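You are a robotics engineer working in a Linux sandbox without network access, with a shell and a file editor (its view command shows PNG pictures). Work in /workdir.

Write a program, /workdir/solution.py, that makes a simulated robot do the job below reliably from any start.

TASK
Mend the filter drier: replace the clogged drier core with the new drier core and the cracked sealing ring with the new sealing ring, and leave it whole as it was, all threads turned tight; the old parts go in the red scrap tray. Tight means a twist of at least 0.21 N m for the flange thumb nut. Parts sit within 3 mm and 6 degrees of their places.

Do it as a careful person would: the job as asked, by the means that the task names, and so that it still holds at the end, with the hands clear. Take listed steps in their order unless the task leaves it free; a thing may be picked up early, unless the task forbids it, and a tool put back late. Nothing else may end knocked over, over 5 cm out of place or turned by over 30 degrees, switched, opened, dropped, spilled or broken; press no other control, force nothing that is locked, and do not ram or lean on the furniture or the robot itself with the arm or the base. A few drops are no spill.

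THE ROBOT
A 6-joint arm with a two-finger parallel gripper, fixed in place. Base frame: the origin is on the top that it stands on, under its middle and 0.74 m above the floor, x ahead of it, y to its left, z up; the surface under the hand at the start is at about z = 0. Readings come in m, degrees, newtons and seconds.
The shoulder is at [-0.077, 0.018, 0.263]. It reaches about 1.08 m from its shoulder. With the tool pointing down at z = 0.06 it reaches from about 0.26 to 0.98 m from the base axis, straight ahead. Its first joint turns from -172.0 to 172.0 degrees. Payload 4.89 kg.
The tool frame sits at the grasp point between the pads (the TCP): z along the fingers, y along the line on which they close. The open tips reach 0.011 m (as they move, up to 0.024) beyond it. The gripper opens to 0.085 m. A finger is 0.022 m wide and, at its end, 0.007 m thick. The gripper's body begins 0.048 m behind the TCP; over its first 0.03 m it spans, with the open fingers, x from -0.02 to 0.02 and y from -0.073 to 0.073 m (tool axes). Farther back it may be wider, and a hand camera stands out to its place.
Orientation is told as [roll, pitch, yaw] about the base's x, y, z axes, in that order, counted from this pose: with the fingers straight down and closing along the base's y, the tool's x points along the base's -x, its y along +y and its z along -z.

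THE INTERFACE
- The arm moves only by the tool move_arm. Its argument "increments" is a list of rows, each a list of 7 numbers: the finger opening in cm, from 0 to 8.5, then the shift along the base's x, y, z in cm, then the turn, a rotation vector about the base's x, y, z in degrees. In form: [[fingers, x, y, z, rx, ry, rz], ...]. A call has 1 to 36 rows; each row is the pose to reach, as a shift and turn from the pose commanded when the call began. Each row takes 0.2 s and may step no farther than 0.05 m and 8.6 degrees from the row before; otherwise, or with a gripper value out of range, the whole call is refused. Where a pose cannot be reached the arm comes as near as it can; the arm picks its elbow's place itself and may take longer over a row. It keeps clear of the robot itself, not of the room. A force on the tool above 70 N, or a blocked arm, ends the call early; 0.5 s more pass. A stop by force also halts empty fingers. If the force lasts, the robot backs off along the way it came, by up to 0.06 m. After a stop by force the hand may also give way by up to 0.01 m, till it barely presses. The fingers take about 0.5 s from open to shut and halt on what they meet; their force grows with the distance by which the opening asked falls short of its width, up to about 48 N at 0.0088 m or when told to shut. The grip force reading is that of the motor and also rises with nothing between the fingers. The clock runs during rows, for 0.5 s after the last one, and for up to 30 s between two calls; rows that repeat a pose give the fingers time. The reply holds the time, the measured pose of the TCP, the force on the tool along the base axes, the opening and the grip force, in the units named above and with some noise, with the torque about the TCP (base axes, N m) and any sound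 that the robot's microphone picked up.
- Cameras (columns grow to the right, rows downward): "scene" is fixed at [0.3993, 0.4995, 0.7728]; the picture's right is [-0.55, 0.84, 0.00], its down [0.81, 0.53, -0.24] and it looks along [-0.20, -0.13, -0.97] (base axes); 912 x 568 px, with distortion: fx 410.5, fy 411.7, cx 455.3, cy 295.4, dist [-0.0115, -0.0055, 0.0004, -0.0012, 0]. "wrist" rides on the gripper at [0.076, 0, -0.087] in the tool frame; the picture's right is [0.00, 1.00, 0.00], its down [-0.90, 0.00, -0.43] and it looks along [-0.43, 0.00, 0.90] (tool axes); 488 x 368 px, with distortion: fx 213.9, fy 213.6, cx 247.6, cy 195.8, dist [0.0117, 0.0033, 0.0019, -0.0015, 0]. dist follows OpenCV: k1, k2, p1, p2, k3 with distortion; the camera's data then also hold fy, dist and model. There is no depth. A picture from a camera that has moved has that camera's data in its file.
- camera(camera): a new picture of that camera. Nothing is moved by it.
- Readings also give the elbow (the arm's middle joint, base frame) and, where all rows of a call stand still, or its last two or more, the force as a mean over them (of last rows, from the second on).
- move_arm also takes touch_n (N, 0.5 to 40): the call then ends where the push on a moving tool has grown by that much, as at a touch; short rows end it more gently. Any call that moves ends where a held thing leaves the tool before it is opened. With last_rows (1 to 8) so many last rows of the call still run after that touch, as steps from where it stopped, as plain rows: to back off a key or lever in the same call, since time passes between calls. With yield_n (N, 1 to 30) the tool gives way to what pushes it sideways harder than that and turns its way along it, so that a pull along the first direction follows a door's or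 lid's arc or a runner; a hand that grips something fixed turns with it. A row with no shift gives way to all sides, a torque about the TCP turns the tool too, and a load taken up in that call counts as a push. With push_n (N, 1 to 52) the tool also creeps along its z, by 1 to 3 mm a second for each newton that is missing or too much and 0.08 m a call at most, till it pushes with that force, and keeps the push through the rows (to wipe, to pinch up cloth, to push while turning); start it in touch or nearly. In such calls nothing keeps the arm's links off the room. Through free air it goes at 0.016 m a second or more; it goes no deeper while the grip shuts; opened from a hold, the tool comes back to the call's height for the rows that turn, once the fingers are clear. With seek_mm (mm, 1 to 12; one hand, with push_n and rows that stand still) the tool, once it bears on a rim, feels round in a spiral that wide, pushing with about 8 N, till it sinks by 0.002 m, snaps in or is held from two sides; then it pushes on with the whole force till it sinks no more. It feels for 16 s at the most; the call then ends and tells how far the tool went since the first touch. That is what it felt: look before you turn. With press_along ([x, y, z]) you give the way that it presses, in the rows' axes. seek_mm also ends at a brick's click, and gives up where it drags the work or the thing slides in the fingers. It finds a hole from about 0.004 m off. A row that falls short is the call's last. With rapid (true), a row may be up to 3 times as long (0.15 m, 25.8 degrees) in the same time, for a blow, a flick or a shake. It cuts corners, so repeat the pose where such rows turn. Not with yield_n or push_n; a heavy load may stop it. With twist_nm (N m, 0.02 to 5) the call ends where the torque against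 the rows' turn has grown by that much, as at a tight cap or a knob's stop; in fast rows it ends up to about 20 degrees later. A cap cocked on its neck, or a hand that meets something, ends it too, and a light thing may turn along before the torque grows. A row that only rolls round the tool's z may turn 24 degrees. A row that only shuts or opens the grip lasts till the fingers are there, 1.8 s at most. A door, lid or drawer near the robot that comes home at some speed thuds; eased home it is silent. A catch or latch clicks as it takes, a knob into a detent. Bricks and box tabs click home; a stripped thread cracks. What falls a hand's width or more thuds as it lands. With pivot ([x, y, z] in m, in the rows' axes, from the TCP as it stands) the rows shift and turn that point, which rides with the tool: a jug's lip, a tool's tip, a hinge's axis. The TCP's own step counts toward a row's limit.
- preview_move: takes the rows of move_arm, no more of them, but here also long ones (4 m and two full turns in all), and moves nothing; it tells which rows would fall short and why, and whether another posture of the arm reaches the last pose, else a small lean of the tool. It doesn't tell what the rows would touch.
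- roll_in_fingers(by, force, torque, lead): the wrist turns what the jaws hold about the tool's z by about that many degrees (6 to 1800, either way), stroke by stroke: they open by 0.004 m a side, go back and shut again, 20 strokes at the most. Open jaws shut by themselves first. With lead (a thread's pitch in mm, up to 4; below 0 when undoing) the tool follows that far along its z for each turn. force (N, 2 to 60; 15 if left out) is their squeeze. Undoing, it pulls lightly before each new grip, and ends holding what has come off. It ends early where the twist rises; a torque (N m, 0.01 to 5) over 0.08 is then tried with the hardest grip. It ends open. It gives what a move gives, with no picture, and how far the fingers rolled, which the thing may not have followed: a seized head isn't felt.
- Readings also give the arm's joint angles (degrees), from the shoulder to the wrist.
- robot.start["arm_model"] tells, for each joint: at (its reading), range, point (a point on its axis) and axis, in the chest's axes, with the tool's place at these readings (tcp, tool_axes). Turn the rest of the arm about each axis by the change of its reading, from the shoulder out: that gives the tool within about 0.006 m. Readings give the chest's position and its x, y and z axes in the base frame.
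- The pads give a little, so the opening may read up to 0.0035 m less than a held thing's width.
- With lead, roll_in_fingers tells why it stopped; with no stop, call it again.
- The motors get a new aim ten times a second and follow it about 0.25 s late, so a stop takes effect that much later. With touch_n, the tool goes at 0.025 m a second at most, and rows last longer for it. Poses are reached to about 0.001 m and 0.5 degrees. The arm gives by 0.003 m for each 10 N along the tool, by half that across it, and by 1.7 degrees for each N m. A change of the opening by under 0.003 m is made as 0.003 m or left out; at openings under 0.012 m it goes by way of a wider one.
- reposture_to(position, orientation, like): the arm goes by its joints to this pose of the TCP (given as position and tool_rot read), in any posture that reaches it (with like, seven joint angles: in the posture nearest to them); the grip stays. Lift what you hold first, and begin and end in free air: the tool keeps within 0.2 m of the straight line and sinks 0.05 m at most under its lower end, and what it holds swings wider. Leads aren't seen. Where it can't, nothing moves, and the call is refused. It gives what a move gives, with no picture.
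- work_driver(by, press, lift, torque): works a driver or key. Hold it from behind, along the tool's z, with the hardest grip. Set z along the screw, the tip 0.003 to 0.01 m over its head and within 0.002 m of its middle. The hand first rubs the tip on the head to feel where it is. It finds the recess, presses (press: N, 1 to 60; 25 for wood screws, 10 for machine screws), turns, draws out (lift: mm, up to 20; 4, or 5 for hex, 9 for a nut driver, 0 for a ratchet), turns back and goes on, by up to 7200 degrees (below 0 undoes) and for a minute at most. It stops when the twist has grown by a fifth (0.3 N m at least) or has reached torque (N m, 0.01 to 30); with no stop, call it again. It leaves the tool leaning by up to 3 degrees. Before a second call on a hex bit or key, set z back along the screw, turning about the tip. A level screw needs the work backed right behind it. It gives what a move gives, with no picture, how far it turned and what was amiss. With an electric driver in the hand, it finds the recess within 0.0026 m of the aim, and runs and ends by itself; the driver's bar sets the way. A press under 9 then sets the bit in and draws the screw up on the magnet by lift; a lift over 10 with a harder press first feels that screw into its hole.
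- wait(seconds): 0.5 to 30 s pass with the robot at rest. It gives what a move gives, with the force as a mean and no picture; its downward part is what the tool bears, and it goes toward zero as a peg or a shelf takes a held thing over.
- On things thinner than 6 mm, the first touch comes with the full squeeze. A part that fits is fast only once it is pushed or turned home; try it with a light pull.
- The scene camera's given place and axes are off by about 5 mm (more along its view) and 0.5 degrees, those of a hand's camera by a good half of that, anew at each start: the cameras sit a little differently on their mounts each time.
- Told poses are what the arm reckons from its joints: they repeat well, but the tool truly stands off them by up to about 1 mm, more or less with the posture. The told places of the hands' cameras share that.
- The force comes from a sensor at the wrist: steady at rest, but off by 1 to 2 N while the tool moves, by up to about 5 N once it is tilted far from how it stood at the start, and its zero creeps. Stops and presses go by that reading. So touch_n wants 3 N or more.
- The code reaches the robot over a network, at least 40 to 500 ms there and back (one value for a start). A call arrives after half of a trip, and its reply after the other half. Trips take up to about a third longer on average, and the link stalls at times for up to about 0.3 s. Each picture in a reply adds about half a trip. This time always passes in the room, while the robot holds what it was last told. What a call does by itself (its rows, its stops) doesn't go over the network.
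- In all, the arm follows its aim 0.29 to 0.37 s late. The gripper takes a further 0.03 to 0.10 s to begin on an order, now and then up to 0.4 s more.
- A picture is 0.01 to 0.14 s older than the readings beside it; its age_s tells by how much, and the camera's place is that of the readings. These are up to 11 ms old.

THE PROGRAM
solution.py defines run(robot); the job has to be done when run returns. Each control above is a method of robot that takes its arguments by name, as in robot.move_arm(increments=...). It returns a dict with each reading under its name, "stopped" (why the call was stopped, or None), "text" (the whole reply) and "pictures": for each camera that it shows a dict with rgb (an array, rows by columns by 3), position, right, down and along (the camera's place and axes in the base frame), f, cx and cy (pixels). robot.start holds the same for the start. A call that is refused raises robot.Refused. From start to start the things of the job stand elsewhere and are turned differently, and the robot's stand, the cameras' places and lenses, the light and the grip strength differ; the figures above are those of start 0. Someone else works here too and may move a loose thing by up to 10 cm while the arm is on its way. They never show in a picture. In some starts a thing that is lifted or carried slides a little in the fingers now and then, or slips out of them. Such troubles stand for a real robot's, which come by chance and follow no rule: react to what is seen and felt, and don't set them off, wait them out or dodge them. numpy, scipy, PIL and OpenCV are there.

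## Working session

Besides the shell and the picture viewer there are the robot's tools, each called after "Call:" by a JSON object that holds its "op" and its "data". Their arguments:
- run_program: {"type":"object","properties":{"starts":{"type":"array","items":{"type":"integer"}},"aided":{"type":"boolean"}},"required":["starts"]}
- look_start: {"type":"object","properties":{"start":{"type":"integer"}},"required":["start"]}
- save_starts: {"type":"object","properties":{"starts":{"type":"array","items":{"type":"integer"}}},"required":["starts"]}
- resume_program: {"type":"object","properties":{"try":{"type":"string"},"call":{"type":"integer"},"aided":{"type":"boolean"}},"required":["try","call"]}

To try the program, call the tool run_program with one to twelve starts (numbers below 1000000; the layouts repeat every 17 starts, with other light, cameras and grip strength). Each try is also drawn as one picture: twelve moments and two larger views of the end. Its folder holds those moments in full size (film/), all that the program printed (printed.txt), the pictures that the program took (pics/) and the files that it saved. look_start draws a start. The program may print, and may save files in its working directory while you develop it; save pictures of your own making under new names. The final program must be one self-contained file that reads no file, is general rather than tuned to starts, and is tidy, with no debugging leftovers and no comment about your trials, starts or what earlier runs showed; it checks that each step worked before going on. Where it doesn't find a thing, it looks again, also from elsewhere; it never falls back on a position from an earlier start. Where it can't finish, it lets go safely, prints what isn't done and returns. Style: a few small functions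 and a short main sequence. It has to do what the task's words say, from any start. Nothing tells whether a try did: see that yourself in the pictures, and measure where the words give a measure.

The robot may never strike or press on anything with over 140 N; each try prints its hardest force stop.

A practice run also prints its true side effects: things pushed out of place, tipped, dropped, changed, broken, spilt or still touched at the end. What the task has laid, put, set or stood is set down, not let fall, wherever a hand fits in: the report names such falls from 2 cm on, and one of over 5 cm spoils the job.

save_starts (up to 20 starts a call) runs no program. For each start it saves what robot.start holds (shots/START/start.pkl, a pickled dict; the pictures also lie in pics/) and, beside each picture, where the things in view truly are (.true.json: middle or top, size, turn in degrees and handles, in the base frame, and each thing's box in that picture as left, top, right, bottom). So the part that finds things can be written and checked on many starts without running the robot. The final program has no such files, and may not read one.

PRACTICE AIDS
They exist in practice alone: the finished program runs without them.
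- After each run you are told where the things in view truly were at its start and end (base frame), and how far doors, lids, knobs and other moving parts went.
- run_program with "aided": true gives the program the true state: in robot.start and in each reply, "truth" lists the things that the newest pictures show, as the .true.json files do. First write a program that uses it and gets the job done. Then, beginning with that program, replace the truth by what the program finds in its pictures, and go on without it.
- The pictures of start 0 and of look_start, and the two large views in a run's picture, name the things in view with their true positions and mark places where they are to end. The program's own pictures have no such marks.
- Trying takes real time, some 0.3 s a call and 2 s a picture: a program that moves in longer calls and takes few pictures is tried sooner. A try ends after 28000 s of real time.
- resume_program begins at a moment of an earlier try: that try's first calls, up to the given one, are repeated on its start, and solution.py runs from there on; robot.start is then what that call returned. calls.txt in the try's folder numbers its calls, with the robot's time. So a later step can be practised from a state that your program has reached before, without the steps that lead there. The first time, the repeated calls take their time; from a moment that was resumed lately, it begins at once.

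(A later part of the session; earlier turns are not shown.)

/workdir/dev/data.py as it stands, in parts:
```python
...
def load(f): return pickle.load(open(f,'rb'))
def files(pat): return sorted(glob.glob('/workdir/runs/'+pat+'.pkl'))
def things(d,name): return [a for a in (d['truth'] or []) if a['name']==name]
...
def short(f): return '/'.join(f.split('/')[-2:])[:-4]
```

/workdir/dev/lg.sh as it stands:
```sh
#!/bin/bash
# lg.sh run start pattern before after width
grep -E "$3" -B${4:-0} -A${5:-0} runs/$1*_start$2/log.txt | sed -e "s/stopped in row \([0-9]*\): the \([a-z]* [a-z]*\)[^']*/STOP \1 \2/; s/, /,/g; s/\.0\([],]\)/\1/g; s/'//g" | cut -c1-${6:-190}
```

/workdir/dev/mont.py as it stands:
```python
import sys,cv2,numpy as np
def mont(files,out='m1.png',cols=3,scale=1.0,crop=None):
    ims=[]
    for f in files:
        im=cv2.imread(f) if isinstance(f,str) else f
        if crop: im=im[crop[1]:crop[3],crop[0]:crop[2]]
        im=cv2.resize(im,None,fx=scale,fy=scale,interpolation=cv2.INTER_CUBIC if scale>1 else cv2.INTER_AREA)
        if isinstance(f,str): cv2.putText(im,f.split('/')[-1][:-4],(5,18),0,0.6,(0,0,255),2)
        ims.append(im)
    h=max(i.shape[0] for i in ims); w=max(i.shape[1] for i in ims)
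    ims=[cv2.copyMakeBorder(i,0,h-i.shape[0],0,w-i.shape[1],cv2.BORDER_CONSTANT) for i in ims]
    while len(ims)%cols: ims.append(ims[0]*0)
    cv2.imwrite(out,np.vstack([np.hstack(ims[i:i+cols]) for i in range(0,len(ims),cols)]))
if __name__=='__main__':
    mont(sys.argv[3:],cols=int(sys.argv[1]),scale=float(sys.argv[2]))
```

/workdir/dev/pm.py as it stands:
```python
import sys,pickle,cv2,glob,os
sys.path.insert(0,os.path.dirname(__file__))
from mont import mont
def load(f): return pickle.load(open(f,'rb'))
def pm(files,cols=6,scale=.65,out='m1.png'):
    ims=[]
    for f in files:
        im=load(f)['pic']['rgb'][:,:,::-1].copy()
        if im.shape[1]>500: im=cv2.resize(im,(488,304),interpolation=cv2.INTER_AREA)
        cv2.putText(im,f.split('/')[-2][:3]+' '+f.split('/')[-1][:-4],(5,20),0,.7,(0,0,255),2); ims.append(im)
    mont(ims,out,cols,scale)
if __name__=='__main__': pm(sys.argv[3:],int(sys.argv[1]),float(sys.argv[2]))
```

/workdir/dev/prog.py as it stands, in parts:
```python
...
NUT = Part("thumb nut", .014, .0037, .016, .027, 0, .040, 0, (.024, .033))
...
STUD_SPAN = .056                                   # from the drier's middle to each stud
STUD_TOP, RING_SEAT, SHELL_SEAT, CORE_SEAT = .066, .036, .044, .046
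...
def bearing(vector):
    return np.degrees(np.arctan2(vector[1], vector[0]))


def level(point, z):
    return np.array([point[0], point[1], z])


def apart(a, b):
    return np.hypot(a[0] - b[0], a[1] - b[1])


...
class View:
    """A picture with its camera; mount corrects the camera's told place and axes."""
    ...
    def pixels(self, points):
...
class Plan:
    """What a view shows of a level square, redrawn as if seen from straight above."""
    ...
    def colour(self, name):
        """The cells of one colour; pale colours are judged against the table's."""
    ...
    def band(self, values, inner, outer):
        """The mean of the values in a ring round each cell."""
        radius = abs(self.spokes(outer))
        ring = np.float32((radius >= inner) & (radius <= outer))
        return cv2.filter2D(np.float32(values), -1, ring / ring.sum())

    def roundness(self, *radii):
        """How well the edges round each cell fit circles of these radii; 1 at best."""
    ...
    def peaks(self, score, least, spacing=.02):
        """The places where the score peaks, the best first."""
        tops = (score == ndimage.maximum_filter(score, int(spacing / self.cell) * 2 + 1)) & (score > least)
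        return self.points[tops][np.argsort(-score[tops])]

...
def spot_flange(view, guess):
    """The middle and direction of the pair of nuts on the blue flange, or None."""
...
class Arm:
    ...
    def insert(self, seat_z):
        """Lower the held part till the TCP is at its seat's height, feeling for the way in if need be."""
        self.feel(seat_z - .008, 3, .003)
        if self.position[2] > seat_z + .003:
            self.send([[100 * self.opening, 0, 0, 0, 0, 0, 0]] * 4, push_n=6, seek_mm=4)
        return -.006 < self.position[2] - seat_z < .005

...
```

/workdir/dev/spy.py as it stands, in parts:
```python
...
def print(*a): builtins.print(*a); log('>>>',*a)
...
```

```bash
cd /workdir && dev/lg.sh 024 1 "." 0 0 170 | head -150
```

```text
1 SHOT find_drier/find_drier
2 find_drier/find_drier/measure_drier/swing t2 [130.9,471.9,420.1] 0 F [0,0,0] Tz -0.01 w85.1 f0  
3 find_drier/find_drier/measure_drier/swing t3 [204.5,454.2,419.5] 0 F [0,0,0] Tz -0.02 w85.1 f0  
4 find_drier/find_drier/measure_drier/move t8 [165.5,575.8,420.2] 150 F [0,-1,0] Tz 0.02 w85.1 f0  
5 SHOT find_drier/find_drier/measure_drier
6 find_drier/find_drier/measure_drier/move t10 [156.6,566.5,420] 149 F [0,0,0] Tz -0.02 w85.1 f0  
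7 SHOT find_drier/find_drier/measure_drier
8 find_drier/find_drier/measure_drier/move t13 [182.2,540.1,199.9] 178 F [0,0,1] Tz 0.02 w85.1 f0  
9 SHOT find_drier/find_drier/measure_drier
10 find_drier/find_drier/measure_drier/move t15 [262.5,539,200.2] 178 F [0,0,1] Tz -0.02 w85.1 f0  
11 SHOT find_drier/find_drier/measure_drier
12 find_drier/find_drier/measure_drier/move t19 [262.7,539.1,200.1] 89 F [0,0,0] Tz 0.0 w85.1 f0  
13 find_drier/find_drier/measure_drier/move t22 [262.2,538.2,199.9] -2 F [0,0,0] Tz -0.01 w85.1 f0  
14 SHOT find_drier/find_drier/measure_drier
15 find_drier/find_drier/measure_drier/move t24 [183.4,540,200.1] -2 F [0,0,0] Tz -0.01 w85.1 f0  
16 SHOT find_drier/find_drier/measure_drier
   drier [0.21966112 0.54022209 0.        ] 89.78948149274811 [ 0.00175353  0.00140662 -0.00144263 -0.00039424  0.00150069  0.00038303]
=== step take_nut_off (-1,) call 16
17 survey/survey/travel/move t27 [183.1,540.3,330] -2 F [0,0,0] Tz -0.01 w85.1 f0  
18 survey/survey/travel/move t30 [216.5,540.5,330] 89 F [0,-1,0] Tz -0.01 w85.1 f0  
19 survey/survey/travel/move t34 [249.5,539.6,329.8] 180 F [0,0,0] Tz 0.01 w85.1 f0  
20 SHOT survey/survey
   seen [(new core,[113,395,0]),(new ring,[175,667,0])] tray [221. 804.   0.] 90 missing Counter()
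21 take_nut_off/fingers t37 [249.4,539.7,329.8] 180 F [0,0,0] Tz 0.01 w36.4 f0  
22 take_nut_off/travel/move t41 [219.8,484.5,198.2] 67 F [0,0,0] Tz -0.02 w36.4 f0  
23 take_nut_off/travel/move t42 [219.7,483.8,120.3] 67 F [0,0,0] Tz 0.03 w36.4 f0  
24 take_nut_off/settle/move t44 [219,484.1,97.3] 67 F [0,0,0] Tz 0.01 w36.4 f0 [(nut,[0,-1,-39],0)] 
25 take_nut_off/feel t46 [219.1,484.2,80.2] 67 F [0,0,0] Tz 0.0 w36.4 f0 [(nut,[0,-1,-22],0)] 
26 take_nut_off/strokes t56 [218.6,484.7,80.3] 67 F [0,0,0] Tz 0.0 w36.0 f0 [(nut,[0,-2,-21],0)] 
27 take_nut_off/settle/move t57 [219.6,484.3,81.4] 67 F [0,0,0] Tz -0.01 w36.0 f0 [(nut,[0,0,-22],0)] 
28 take_nut_off/strokes t67 [219.8,484,81.8] 67 F [0,0,0] Tz 0.0 w36.4 f0 [(nut,[0,0,-23],0)] 
29 take_nut_off/strokes t77 [219.8,483.9,81.9] 66 F [0,0,0] Tz 0.0 w36.0 f0 [(nut,[0,0,-22],0)] 
30 take_nut_off/strokes t87 [219.9,483.8,81.2] 67 F [0,0,0] Tz 0.01 w36.0 f0 [(nut,[0,0,-20],0)] 
31 take_nut_off/settle/move t88 [219.7,484.3,83.2] 67 F [1,0,0] Tz 0.0 w36.0 f0 [(nut,[0,-1,-22],0)] 
32 take_nut_off/strokes t98 [219.9,484.5,82.4] 67 F [0,0,0] Tz 0.0 w36.0 f0 [(nut,[-1,0,-21],0)] 
33 take_nut_off/strokes t108 [219.8,484.6,83.1] 66 F [0,0,0] Tz -0.01 w36.0 f0 [(nut,[-1,0,-21],0)] 
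34 take_nut_off/strokes t119 [219.8,484.3,83.1] 66 F [1,0,0] Tz -0.01 w36.0 f0 [(nut,[0,0,-20],0)] 
35 take_nut_off/strokes t129 [219.8,484.3,83.1] 67 F [0,0,0] Tz 0.0 w36.0 f0 [(nut,[0,0,-20],0)] 
36 take_nut_off/strokes t139 [219.8,484.2,82.9] 67 F [0,0,0] Tz -0.01 w36.0 f0 [(nut,[0,0,-19],0)] 
37 take_nut_off/settle/move t140 [218.9,484.6,84.5] 67 F [0,0,0] Tz -0.01 w36.0 f0 [(nut,[0,-1,-20],0)] 
38 take_nut_off/strokes t150 [219.3,484.5,85] 67 F [0,0,0] Tz 0.0 w36.0 f0 [(nut,[0,-1,-21],0)] 
39 take_nut_off/strokes t161 [219,484.6,84.6] 67 F [0,0,0] Tz 0.0 w36.0 f0 [(nut,[0,-1,-20],0)] 
40 take_nut_off/strokes t171 [219.4,484.4,84.4] 67 F [0,0,0] Tz 0.0 w36.0 f0 [(nut,[0,-1,-18],0)] 
41 take_nut_off/strokes t181 [219.4,484.3,84.3] 67 F [0,0,0] Tz -0.01 w36.0 f0 [(nut,[0,-1,-18],0)] 
42 take_nut_off/grip/fingers t183 [219.5,484.4,84.3] 67 F [1,0,1] Tz -0.02 w27.5 f39 [(nut,[0,-1,-18],0)] 
43 take_nut_off/move t185 [219.5,484.3,84.3] 113 F [1,0,0] Tz 0.0 w27.5 f39 [(nut,[0,0,-18],0)] 
44 take_nut_off/feel t187 [219.5,483.8,100.1] 113 F [0,0,-1] Tz -0.01 w27.5 f38 [(nut,[0,0,-18],0)] 
45 take_nut_off/park/travel/move t189 [219.7,484.4,158.6] 113 F [0,0,-1] Tz -0.02 w27.5 f39 [(nut,[0,0,-19],0)] 
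46 take_nut_off/park/travel/move t190 [288.7,420,157.4] 123 F [0,0,-1] Tz 0.01 w27.5 f39 [(nut,[0,0,-18],0)] 
47 take_nut_off/park/travel/move t192 [289.2,420.4,45.6] 123 F [0,0,0] Tz 0.02 w27.5 f39 [(nut,[0,0,-19],0)] 
48 take_nut_off/park/set_down/move t193 [289.1,420.3,45.1] 123 F [0,0,0] Tz 0.03 w27.5 f38 [(nut,[0,0,-18],0)] 
49 take_nut_off/park/set_down/feel t196 [289.3,420.7,26.7] 123 F [0,0,1] Tz 0.01 w27.5 f39 [(nut,[0,1,-19],0)] [STOP 9 force on]
50 take_nut_off/park/set_down/release/fingers t198 [289.3,420.7,26.6] 123 F [0,0,0] Tz 0.0 w39.6 f0 [(nut,[0,1,-19],0)] 
51 take_nut_off/park/set_down/move t199 [288.8,419.8,66] 123 F [0,0,0] Tz -0.03 w39.6 f0 [(nut,[0,0,-58],0)] 
=== step take_nut_off (1,) call 51
52 survey/survey/travel/move t201 [289.2,420.2,329.8] 123 F [0,0,0] Tz -0.02 w39.6 f0  
53 survey/survey/travel/move t204 [249.9,540.3,330.3] 179 F [1,0,0] Tz 0.02 w39.6 f0  
54 SHOT survey/survey
55 survey/survey/travel/move t210 [219.5,540.1,330] 90 F [1,0,0] Tz 0.02 w39.6 f0  
56 survey/survey/travel/move t213 [189.8,540,329.8] 0 F [1,0,0] Tz 0.01 w39.6 f0  
57 SHOT survey/survey
   seen [(new core,[113,395,0]),(new ring,[175,667,0]),(thumb nut,[288,420,0])] tray [222. 804.   0.] 90 missing Counter()
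58 take_nut_off/fingers t216 [189.7,540,329.8] -0 F [1,0,0] Tz 0.0 w35.6 f0  
59 take_nut_off/travel/move t220 [220.4,596,198.4] -109 F [0,0,0] Tz 0.02 w35.6 f0  
60 take_nut_off/travel/move t221 [219.5,596.7,120.1] -109 F [0,-1,1] Tz 0.0 w35.6 f0  
61 take_nut_off/settle/move t222 [220,596,96.6] -109 F [1,0,1] Tz 0.0 w35.6 f0 [(nut,[0,0,-39],0)] 
62 take_nut_off/feel t224 [220.2,595.7,80.8] -109 F [0,0,1] Tz 0.02 w35.6 f0 [(nut,[0,0,-23],0)] 
63 take_nut_off/strokes t234 [220,596,80.8] -109 F [0,0,0] Tz 0.01 w35.6 f0 [(nut,[0,0,-22],0)] 
64 take_nut_off/strokes t244 [220,596.1,80.8] -109 F [0,0,0] Tz -0.02 w36.0 f0 [(nut,[0,0,-22],0)] 
65 take_nut_off/strokes t255 [219.9,596.2,81.1] -109 F [0,0,0] Tz -0.01 w36.0 f0 [(nut,[0,0,-21],0)] 
66 take_nut_off/strokes t265 [219.9,596.1,81.1] -109 F [0,0,0] Tz -0.01 w36.0 f0 [(nut,[0,0,-20],0)] 
67 take_nut_off/strokes t275 [219.9,596.2,81.2] -109 F [1,0,0] Tz -0.01 w36.0 f0 [(nut,[0,0,-20],0)] 
68 take_nut_off/settle/move t276 [219.7,596.3,83.1] -109 F [1,0,0] Tz -0.01 w36.0 f0 [(nut,[0,0,-22],0)] 
69 take_nut_off/strokes t287 [219.8,596.2,82.9] -109 F [0,0,0] Tz 0.0 w36.0 f0 [(nut,[0,0,-21],0)] 
70 take_nut_off/strokes t297 [219.9,596,82.9] -109 F [0,0,0] Tz -0.01 w36.0 f0 [(nut,[0,0,-20],0)] 
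71 take_nut_off/strokes t307 [219.9,596.1,82.8] -109 F [0,0,0] Tz -0.01 w36.0 f0 [(nut,[0,0,-20],0)] 
72 take_nut_off/strokes t317 [219.8,596.1,82.7] -109 F [0,0,0] Tz 0.0 w36.0 f0 [(nut,[0,0,-19],0)] 
73 take_nut_off/settle/move t318 [219.7,596.3,84.7] -109 F [0,0,0] Tz -0.02 w36.0 f0 [(nut,[0,0,-21],0)] 
74 take_nut_off/strokes t329 [219.7,596.3,85.2] -109 F [0,0,0] Tz -0.02 w36.0 f0 [(nut,[0,0,-21],0)] 
75 take_nut_off/strokes t339 [219.7,596.3,84.9] -109 F [0,0,0] Tz 0.0 w36.0 f0 [(nut,[0,0,-20],0)] 
76 take_nut_off/strokes t349 [219.7,596.3,85.1] -109 F [0,0,0] Tz 0.0 w36.0 f0 [(nut,[0,0,-19],0)] 
77 take_nut_off/strokes t359 [219.7,596.3,84.7] -109 F [0,0,0] Tz 0.0 w36.0 f0 [(nut,[0,0,-19],0)] 
78 take_nut_off/grip/fingers t361 [219.7,596.2,84.8] -109 F [0,0,1] Tz 0.0 w28.1 f38 [(nut,[0,0,-19],0)] 
79 take_nut_off/move t363 [219.6,596.4,84.8] -63 F [0,0,0] Tz 0.0 w28.1 f39 [(nut,[1,0,-19],0)] 
80 take_nut_off/feel t366 [220.1,596.3,99.7] -63 F [0,0,-1] Tz -0.02 w28.1 f39 [(nut,[0,0,-19],1)] 
81 take_nut_off/park/travel/move t367 [219.8,595.9,158.2] -63 F [0,0,-1] Tz -0.03 w28.1 f39 [(nut,[0,0,-19],0)] 
82 take_nut_off/park/travel/move t370 [290.2,660.4,158.6] -3 F [0,0,0] Tz -0.02 w28.1 f39 [(nut,[0,0,-20],0)] 
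83 take_nut_off/park/travel/move t371 [290,659.8,44.9] -3 F [0,0,0] Tz 0.0 w28.1 f39 [(nut,[0,-1,-19],0)] 
84 take_nut_off/park/set_down/move t372 [289.9,659.7,44.5] -3 F [0,0,0] Tz 0.0 w28.1 f38 [(nut,[0,-1,-20],0)] 
85 take_nut_off/park/set_down/feel t375 [290.2,659.8,27.1] -3 F [0,0,1] Tz 0.02 w27.5 f39 [(nut,[0,-1,-19],0)] [STOP 8 force on]
86 take_nut_off/park/set_down/release/fingers t377 [290.2,659.8,27] -3 F [0,0,1] Tz 0.01 w40.0 f0 [(nut,[0,-1,-19],0)] 
87 take_nut_off/park/set_down/move t378 [289.8,659.7,65.5] -3 F [0,0,0] Tz -0.04 w40.0 f0 [(nut,[0,-1,-58],0)] 
=== step take_shell_off () call 87
88 survey/survey/travel/move t380 [290.6,659.8,330.8] -3 F [0,0,0] Tz -0.02 w40.0 f0  
89 survey/survey/travel/move t384 [269.6,600,330.5] 88 F [1,0,0] Tz -0.01 w40.0 f0  
90 survey/survey/travel/move t387 [249.7,539.9,329.4] 180 F [0,1,0] Tz 0.0 w40.0 f0  
91 SHOT survey/survey
   seen [(new core,[114,395,0]),(new ring,[175,667,0]),(thumb nut,[289,421,0]),(thumb nut,[291,661,0])] tray [222. 804.   0.] 90 missing Counter()
92 take_shell_off/grip_on_drier/fingers t390 [249.7,539.9,329.4] 180 F [1,1,1] Tz -0.01 w70.0 f0  
93 take_shell_off/grip_on_drier/travel/move t394 [220.3,540.6,198.7] 90 F [0,0,1] Tz 0.0 w70.0 f0  
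94 take_shell_off/grip_on_drier/travel/move t395 [218.7,539.9,187.2] 90 F [0,0,0] Tz 0.0 w70.0 f0  
95 take_shell_off/grip_on_drier/settle/move t396 [220.6,540.4,186.3] 90 F [0,0,1] Tz 0.0 w70.0 f0  
96 take_shell_off/grip_on_drier/settle/move t397 [219,540.2,187.2] 90 F [0,0,0] Tz 0.01 w70.0 f0  
97 take_shell_off/grip_on_drier/feel t401 [219.2,540.1,124.7] 90 F [0,0,1] Tz 0.01 w70.0 f0 [(shell,[0,-1,-22],0)] 
98 take_shell_off/grip_on_drier/grip/fingers t403 [219.3,540.1,125] 90 F [0,0,1] Tz -0.02 w51.1 f39 [(shell,[0,-1,-22],0)] 
99 take_shell_off/feel t405 [219.4,540.1,149.6] 90 F [0,0,-5] Tz -0.02 w51.1 f40 [(shell,[0,0,-22],1)] 
100 take_shell_off/move t407 [218.9,539.8,214] 90 F [0,0,-5] Tz -0.02 w51.1 f39 [(shell,[0,0,-22],0)] 
101 take_shell_off/park/travel/move t409 [400.5,540.1,214.2] 90 F [0,0,-4] Tz 0.01 w51.1 f38 [(shell,[0,0,-22],0)] 
102 take_shell_off/park/travel/move t410 [399.3,539.3,99.3] 90 F [0,0,-4] Tz 0.02 w51.1 f39 [(shell,[0,-1,-22],0)] 
103 take_shell_off/park/set_down/move t412 [399.2,539.5,98.4] 90 F [0,0,-4] Tz 0.01 w51.1 f39 [(shell,[-1,0,-21],0)] 
104 take_shell_off/park/set_down/feel t414 [399.1,539.3,81.1] 90 F [1,0,-2] Tz 0.0 w51.1 f38 [(shell,[0,0,-22],0)] [STOP 9 force on]
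105 take_shell_off/park/set_down/release/fingers t416 [399.1,539.4,81.1] 90 F [0,0,0] Tz 0.01 w70.4 f0 [(shell,[0,0,-22],0)] 
106 take_shell_off/park/set_down/move t418 [398.9,539.3,167.6] 90 F [1,0,0] Tz -0.02 w70.4 f0  
=== step scrap_core () call 106
107 survey/survey/travel/move t420 [399.6,539.6,330.4] 90 F [0,0,0] Tz -0.02 w70.4 f0  
108 survey/survey/travel/move t423 [249.4,539.9,329.7] 180 F [0,0,0] Tz 0.0 w70.4 f0  
109 SHOT survey/survey
   seen [(new core,[114,395,0]),(new ring,[175,667,0]),(thumb nut,[289,420,0]),(thumb nut,[291,660,0]),(shell,[395,539,0])] tray [222. 804.   0.] 90 missing Counter()
110 scrap_core/grip_on_drier/fingers t426 [249.3,539.8,329.7] 180 F [1,0,0] Tz -0.01 w60.5 f0  
111 scrap_core/grip_on_drier/travel/move t430 [219.5,540.6,156.9] 90 F [0,0,1] Tz 0.02 w60.5 f0  
112 scrap_core/grip_on_drier/travel/move t431 [219.4,539.7,146.6] 90 F [0,0,0] Tz 0.0 w60.5 f0  
113 scrap_core/grip_on_drier/feel t434 [219.9,539.9,101.6] 90 F [0,0,1] Tz 0.01 w60.5 f0 [(core,[0,0,-18],0)] 
114 scrap_core/grip_on_drier/grip/fingers t435 [219.9,540,101.8] 90 F [0,0,1] Tz -0.03 w36.7 f39 [(core,[0,0,-18],0)] 
>>> Not done (45 is not a number from 0.5 to 40): scrap the clogged core,scrap the cracked ring,fit the new ring,fit the new core,fit the shell,tighten the far nut,tighte
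115 let_go/feel t440 [219.7,539.9,186.7] 90 F [1,0,-1] Tz -0.01 w36.7 f38 [(core,[0,0,-19],0)] 
116 let_go/park/travel/move t442 [110.1,510.8,189.6] 60 F [1,0,-1] Tz -0.01 w36.7 f39 [(core,[0,0,-19],0)] 
117 let_go/park/travel/move t444 [109.6,510.1,74] 60 F [0,0,-1] Tz 0.01 w36.7 f39 [(core,[0,0,-18],0)] 
118 let_go/park/set_down/move t445 [109.6,510.1,73.9] 60 F [0,0,-1] Tz 0.01 w36.7 f39 [(core,[0,0,-18],0)] 
119 let_go/park/set_down/feel t447 [109.5,510.6,55.9] 60 F [0,0,2] Tz 0.02 w36.7 f39 [(core,[1,0,-18],0)] [STOP 8 force on]
120 let_go/park/set_down/release/fingers t449 [109.5,510.6,55.9] 60 F [0,0,1] Tz 0.0 w60.5 f0 [(core,[1,0,-18],0)] 
121 let_go/park/set_down/move t450 [109.2,510.6,125.5] 60 F [0,-1,0] Tz -0.03 w60.5 f0  
122 let_go/move t452 [108.9,510.1,199.3] 60 F [0,0,0] Tz -0.02 w60.5 f0  
```

```bash
cd /workdir && python3 dev/pm.py 3 1 runs/024_start11/p005*.pkl runs/024_start11/p009*.pkl runs/024_start11/p066*.pkl runs/024_start11/p172*.pkl runs/024_start11/p175*.pkl runs/024_start11/p068*.pkl; cat dev/data.py
```

```text
import pickle,glob,numpy as np,re
def load(f): return pickle.load(open(f,'rb'))
def files(pat): return sorted(glob.glob('/workdir/runs/'+pat+'.pkl'))
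def things(d,name): return [a for a in (d['truth'] or []) if a['name']==name]
def cen(a): return np.array(a.get('centre',a.get('top')))
def short(f): return '/'.join(f.split('/')[-2:])[:-4]
```

View /workdir/m1.png

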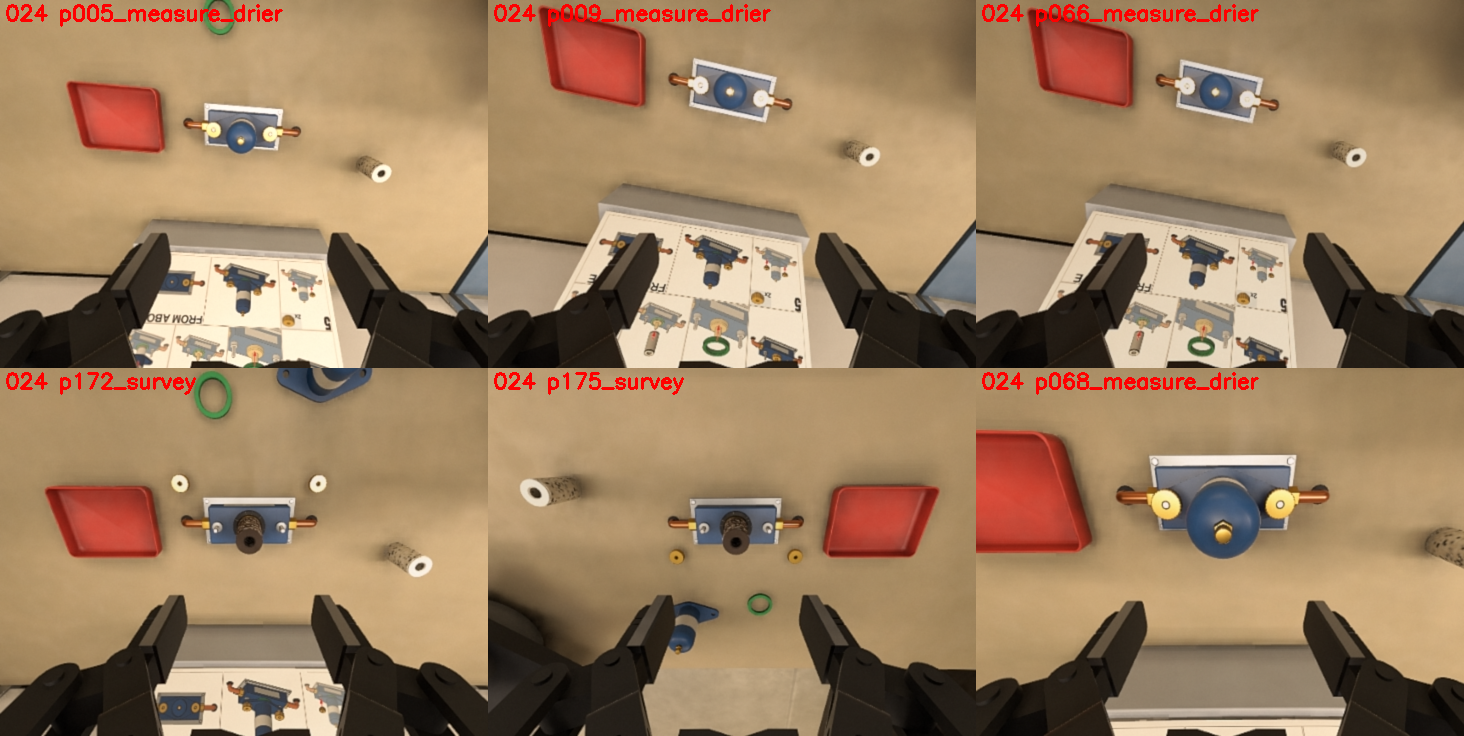

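```bash
cd /workdir && ls dev; cat dev/t7.py | head -40; ls runs/016_start12 | head -60; nproc
```

```text
aided1.py
aided_lib.py
base.py
build.sh
data.py
e1.py
e10.py
e11.py
e12.py
e13.py
e14.py
e15.py
e2.py
e3.py
e4.py
e5.py
e6.py
e7.py
e8.py
e9.py
layouts.py
lg.sh
mont.py
mounts.pkl
pm.py
prog.py
quiet.py
see.py
show.sh
spy.py
t1.py
t2.py
t3.py
t4.py
t5.py
t6.py
t7.py
vis.py
import sys,os,time; sys.path.insert(0,'dev')
from prog import *; from data import *
np.set_printoptions(precision=1,suppress=True,linewidth=200)
M=load('dev/mounts.pkl')
for f in files('01[25]_start*/p*_shellparked')+files('01[25]_start*/p*_findshell'):
    d=load(f); v=View(d['pic'],M[f.split('/')[-2]]); sh=things(d,'drier shell')[0]; c=cen(sh)
    a=level(c,.006)-STUD_SPAN*heading(d['rot'][2]); q,fit=circle(v,a,FLANGE_EYE,.006)
    print(short(f),(q-a)*1000,'%.2f'%fit,shell_pose(v,c))
for f in files('01[25]_start*/p*_ringin')+files('01[25]_start*/p*_corein'):
    d=load(f); v=View(d['pic'],M[f.split('/')[-2]]); ring='ring' in f; c=cen(things(d,'new sealing ring' if ring else 'new drier core')[0])
    print(short(f),[(p-c)*1000 for p in spot_parts(v,NEW_RING if ring else NEW_CORE,c,.02,RING_SEAT if ring else CORE_SEAT)])
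for f in files('01[25]_start*/p*_tray')+files('01[25]_start*/p*_tray2'):
    d=load(f); v=View(d['pic'],M[f.split('/')[-2]]); c=cen(things(d,'scrap')[0]); t=spot_tray(v,c,.12); print(short(f),t and ((t[0]-c)*1000,t[1]))
calls.txt
film
film.png
log.txt
p01_survey.pkl
p02_findcore.pkl
p03_findlowcore.pkl
p04_coredown.pkl
p05_findring.pkl
p06_findlowring.pkl
p07_ringdown.pkl
p08_findcore.pkl
p09_findlowcore.pkl
p10_coredown.pkl
p11_findring.pkl
p12_findlowring.pkl
p13_ringdown.pkl
p14_findcore.pkl
p15_findlowcore.pkl
p16_coredown.pkl
p17_findring.pkl
p18_findlowring.pkl
p19_ringdown.pkl
pics
printed.txt
solution.py
2
```

```bash
cd /workdir && cat > dev/t8.py <<'E'
import sys,os,time; sys.path.insert(0,'dev')
from prog import *; from data import *
np.set_printoptions(precision=2,suppress=True,linewidth=200)
def spot_flange2(view, guess):
    plan = Plan(view, level(guess, STUD_TOP), .15, .001)
    blue = plan.colour("blue")
    score = plan.roundness(NUT.radius) * (plan.band(blue, 0, .011) < .1)*(plan.band(blue,.02,.06)>.03)
    pk=plan.peaks(score, .15)[:8]
    sc=[score[np.unravel_index(np.argmin(np.linalg.norm(plan.points-p,axis=-1)),score.shape)] for p in pk]
    for a, b in combinations(pk, 2):
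        if abs(apart(a, b) - 2 * STUD_SPAN) < .006:
            return level((a + b) / 2, 0), bearing(b - a), np.array(sc)
    return None
for f in files('024_start*/p*_measure_drier'):
    d=load(f)
    if d['pos'][2]<.4: continue
    c=[cen(a) for a in d['truth'] if 'shell' in a['name']][0]
    v=View(d['pic'])
    r=spot_flange2(v,c+[.02,.02,0]); r0=spot_flange(v,c+[.02,.02,0])
    print(short(f), r0 is not None, r and ((r[0]-c)[:2]*1000,round(r[1]),r[2]))
E
python3 dev/t8.py
```

```text
024_start1/p005_measure_drier False (array([1., 1.]), -90, array([0.61, 0.61, 0.21, 0.2 , 0.2 ]))
024_start1/p007_measure_drier True (array([1., 1.]), 90, array([0.63, 0.61, 0.2 , 0.2 , 0.19]))
024_start11/p005_measure_drier True (array([-1. , -1.5]), -45, array([0.62, 0.57, 0.21, 0.2 , 0.18, 0.18, 0.17, 0.17]))
024_start11/p007_measure_drier False (array([-1. , -2.5]), -45, array([0.61, 0.6 , 0.21, 0.2 , 0.17, 0.17]))
024_start11/p009_measure_drier False (array([-1. , -2.5]), 135, array([0.6 , 0.6 , 0.2 , 0.18, 0.18, 0.17, 0.16]))
024_start11/p014_measure_drier False (array([-1. , -2.5]), -45, array([0.59, 0.57, 0.19, 0.19, 0.17, 0.17]))
024_start11/p016_measure_drier False (array([-1. , -2.5]), -45, array([0.61, 0.57, 0.2 , 0.19, 0.18, 0.17, 0.17]))
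024_start11/p018_measure_drier False None
024_start11/p027_measure_drier True (array([-1.5, -2. ]), -45, array([0.6 , 0.59, 0.21, 0.21, 0.2 , 0.19, 0.18, 0.17]))
024_start11/p029_measure_drier False None
024_start11/p031_measure_drier False (array([-1. , -2.5]), -45, array([0.61, 0.59, 0.19, 0.19, 0.18, 0.17]))
024_start11/p036_measure_drier False (array([-1., -2.]), -45, array([0.61, 0.59, 0.2 , 0.19, 0.19, 0.18]))
024_start11/p038_measure_drier False None
024_start11/p040_measure_drier False (array([-1. , -2.5]), -45, array([0.6 , 0.59, 0.19, 0.19, 0.18, 0.17, 0.16]))
024_start11/p057_measure_drier True (array([-0.5, -1.5]), 135, array([0.6 , 0.6 , 0.22, 0.22, 0.22, 0.19, 0.16, 0.16]))
024_start11/p059_measure_drier False (array([-1.5, -2.5]), -45, array([0.61, 0.59, 0.2 , 0.19, 0.18, 0.17, 0.16]))
024_start11/p061_measure_drier False (array([-1. , -2.5]), -45, array([0.6 , 0.59, 0.19, 0.18, 0.17, 0.17]))
024_start11/p066_measure_drier True (array([-1., -2.]), -45, array([0.6 , 0.58, 0.19, 0.18, 0.18, 0.17, 0.17]))
024_start112/p007_measure_drier True (array([-1. , -1.5]), 90, array([0.62, 0.61, 0.21, 0.19, 0.16]))
024_start12/p006_measure_drier True (array([0.5, 1. ]), 91, array([0.68, 0.64, 0.21, 0.2 , 0.18]))
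024_start22/p007_measure_drier True (array([-3. ,  0.5]), -90, array([0.63, 0.61, 0.22, 0.21, 0.2 , 0.19]))
024_start32/p005_measure_drier True (array([ 0., -2.]), 45, array([0.62, 0.62, 0.22, 0.21, 0.21, 0.2 , 0.2 , 0.18]))
024_start36/p005_measure_drier True (array([-3.5,  2.5]), 91, array([0.62, 0.56, 0.2 , 0.19, 0.18, 0.16]))
024_start37/p007_measure_drier True (array([7., 1.]), 135, array([0.6 , 0.54, 0.21, 0.2 , 0.19, 0.18]))
024_start39/p005_measure_drier True (array([3.5, 2.5]), 89, array([0.65, 0.55, 0.23, 0.2 , 0.2 , 0.19]))
024_start40/p007_measure_drier True (array([ 0. , -2.5]), -90, array([0.62, 0.6 , 0.19, 0.19, 0.19, 0.19]))
024_start42/p006_measure_drier True (array([-1.,  0.]), -90, array([0.64, 0.63, 0.2 , 0.2 , 0.17]))
024_start43/p008_measure_drier True (array([ 1. , -1.5]), -90, array([0.53, 0.5 , 0.23, 0.22, 0.19, 0.19]))
```

```bash
cd /workdir && dev/lg.sh 024 36 "Trying" 4 2 220 | grep -v SHOT; echo; dev/lg.sh 024 39 "Trying" 4 2 220| grep -v SHOT;  dev/lg.sh 024 36 "Not done" 1 4 220| grep -v SHOT; python3 - <<'E'
import sys; sys.path.insert(0,'dev')
from data import *
for f in files('024_start36/p*survey')[-1:]+files('024_start39/p*survey')[-1:]:
    d=load(f)
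    for a in d['truth']: print(short(f),a)
E
```

```text
74 take_nut_off/grip/fingers t326 [220.1,645.6,84.7] -107 F [-1,0,0] Tz -0.01 w27.6 f38 [(nut,[0,0,-19],0)] 
75 take_nut_off/move t327 [220,645.7,84.6] -61 F [0,1,0] Tz 0.0 w27.6 f38 [(nut,[0,0,-19],0)] 
76 take_nut_off/feel t330 [220.1,645.4,99.8] -61 F [0,0,-1] Tz -0.02 w27.6 f38 [(nut,[-1,0,-19],1)] 
77 take_nut_off/park/travel/move t331 [220.1,645.2,158.2] -61 F [-1,1,-1] Tz 0.0 w0.0 f30  [STOP 2 held thing]
>>> Trying again: the thumb nut slipped.
78 let_go/fingers t332 [220.1,645.3,158] -61 F [-1,1,-1] Tz 0.01 w8.0 f0  
79 let_go/move t333 [220.1,645.2,200.2] -61 F [0,0,-1] Tz 0.0 w8.0 f0  

76 take_nut_off/grip/fingers t334 [170.1,646,85.5] -103 F [1,0,0] Tz 0.0 w30.0 f40 [(nut,[0,0,-20],0)] 
77 take_nut_off/move t336 [170.2,646.2,85.5] -57 F [3,-2,0] Tz -0.01 w30.0 f41 [(nut,[0,0,-19],0)] 
78 take_nut_off/feel t339 [169.8,646.3,99.5] -57 F [1,-1,-1] Tz -0.03 w30.0 f41 [(nut,[0,-1,-20],1)] 
79 take_nut_off/park/travel/move t340 [169.8,645.9,158.7] -57 F [0,0,0] Tz -0.05 w0.0 f33  [STOP 2 held thing]
>>> Trying again: the thumb nut slipped.
80 let_go/fingers t341 [169.8,646,158.6] -57 F [0,-1,0] Tz -0.04 w8.2 f0  
81 let_go/move t342 [169.7,645.8,200.4] -57 F [0,-1,0] Tz -0.02 w8.2 f0  
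106 scrap_core/grip_on_drier/grip/fingers t385 [219.7,589.5,102.1] 90 F [0,0,0] Tz 0.02 w36.8 f37 [(core,[0,0,-18],0)] 
>>> Not done (45 is not a number from 0.5 to 40): scrap the clogged core,scrap the cracked ring,fit the new ring,fit the new core,fit the shell,tighten the far nut,tighten the near nut.
107 let_go/feel t388 [220,589.8,164] 90 F [0,0,-1] Tz -0.01 w0.0 f31  [STOP 13 held thing]
108 let_go/fingers t390 [220,589.8,163.8] 90 F [0,0,-1] Tz -0.01 w8.0 f0  
109 let_go/move t391 [219.9,589.5,200] 90 F [0,0,0] Tz 0.0 w8.0 f0  
024_start36/p101_survey {'name': 'new drier core', 'centre': [0.11, 0.72, 0.038], 'size': [0.037, 0.037, 0.075], 'yaw': 1.0, 'tilt': 0, 'foot_top_z': [0.0, 0.075]}
024_start36/p101_survey {'name': 'new sealing ring', 'centre': [0.31, 0.449, 0.004], 'size': [0.055, 0.055, 0.008], 'yaw': -85.0, 'tilt': 0, 'foot_top_z': [0.0, 0.008]}
024_start36/p101_survey {'name': 'drier shell', 'centre': [0.401, 0.592, 0.059], 'size': [0.136, 0.063, 0.118], 'yaw': 90.0, 'tilt': 0, 'foot_top_z': [0.0, 0.118]}
024_start36/p101_survey {'name': 'flange thumb nut', 'centre': [0.151, 0.47, 0.008], 'size': [0.028, 0.028, 0.016], 'yaw': -72.0, 'tilt': 0, 'foot_top_z': [0.0, 0.016]}
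024_start36/p101_survey {'name': 'flange thumb nut', 'centre': [0.054, 0.519, 0.008], 'size': [0.028, 0.028, 0.016], 'yaw': 26.0, 'tilt': 180, 'foot_top_z': [0.0, 0.016]}
024_start36/p101_survey {'name': 'clogged drier core', 'centre': [0.22, 0.59, 0.084], 'size': [0.037, 0.037, 0.075], 'yaw': 90.0, 'tilt': 0, 'foot_top_z': [0.046, 0.121]}
024_start36/p101_survey {'name': 'cracked sealing ring', 'centre': [0.22, 0.59, 0.04], 'size': [0.055, 0.055, 0.008], 'yaw': 90.0, 'tilt': 0, 'foot_top_z': [0.036, 0.044]}
024_start36/p101_survey {'name': 'scrap', 'top': [0.22, 0.85, 0.004], 'size': [0.164, 0.124], 'yaw': 90.0}
024_start36/p101_survey {'name': 'drier leaflet', 'centre': [-0.144, 0.59, 0.243], 'size': [0.42, 0.193, 0.265], 'yaw': 90.0, 'tilt': 0, 'foot_top_z': [0.11, 0.375]}
024_start36/p101_survey {'name': 'red scrap tray', 'centre': [0.22, 0.85, 0.015], 'size': [0.17, 0.13, 0.03], 'yaw': 90.0, 'tilt': 0, 'foot_top_z': [0.0, 0.03]}
024_start39/p107_survey {'name': 'new drier core', 'centre': [0.245, 0.713, 0.038], 'size': [0.037, 0.037, 0.075], 'yaw': 121.0, 'tilt': 0, 'foot_top_z': [0.0, 0.075]}
024_start39/p107_survey {'name': 'new sealing ring', 'centre': [0.357, 0.615, 0.004], 'size': [0.055, 0.055, 0.008], 'yaw': 154.0, 'tilt': 0, 'foot_top_z': [0.0, 0.008]}
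024_start39/p107_survey {'name': 'drier shell', 'centre': [0.17, 0.59, 0.103], 'size': [0.136, 0.063, 0.118], 'yaw': 90.0, 'tilt': 0, 'foot_top_z': [0.044, 0.162]}
024_start39/p107_survey {'name': 'flange thumb nut', 'centre': [0.24, 0.47, 0.008], 'size': [0.028, 0.028, 0.016], 'yaw': -42.0, 'tilt': 0, 'foot_top_z': [0.0, 0.016]}
024_start39/p107_survey {'name': 'flange thumb nut', 'centre': [0.17, 0.646, 0.066], 'size': [0.028, 0.028, 0.016], 'yaw': -50.0, 'tilt': 0, 'foot_top_z': [0.058, 0.074]}
024_start39/p107_survey {'name': 'scrap', 'top': [0.17, 0.85, 0.004], 'size': [0.164, 0.124], 'yaw': 90.0}
024_start39/p107_survey {'name': 'red scrap tray', 'centre': [0.17, 0.85, 0.015], 'size': [0.17, 0.13, 0.03], 'yaw': 90.0, 'tilt': 0, 'foot_top_z': [0.0, 0.03]}
```

```bash
cd /workdir && python3 - <<'E'
import sys; sys.path.insert(0,'dev')
from prog import *; from data import *
d=load(files('024_start36/p*survey')[-1]); v=View(d['pic'],d['mount'])
ims=[]
for f in files('024_start36/p*survey')[-3:]:
    d=load(f); v=View(d['pic'],d['mount'])
    row=[]
    for a in things(d,'flange thumb nut'):
        x,y=v.pixels(cen(a)).astype(int)
        im=cv2.getRectSubPix(d['pic']['rgb'],(50,50),(float(x),float(y)))
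        im=cv2.resize(im,(300,300),interpolation=cv2.INTER_CUBIC)[:,:,::-1].copy(); cv2.putText(im,str(a['tilt']),(5,25),0,1,(0,0,255),2); ims.append(im)
cv2.imwrite('m1.png',np.hstack(ims))
E
ls runs/024_start36/film
```

```text
00_0s.png
01_13s.png
02_33s.png
03_65s.png
04_94s.png
05_124s.png
06_153s.png
07_184s.png
08_228s.png
09_286s.png
10_342s.png
11_391s.png
```

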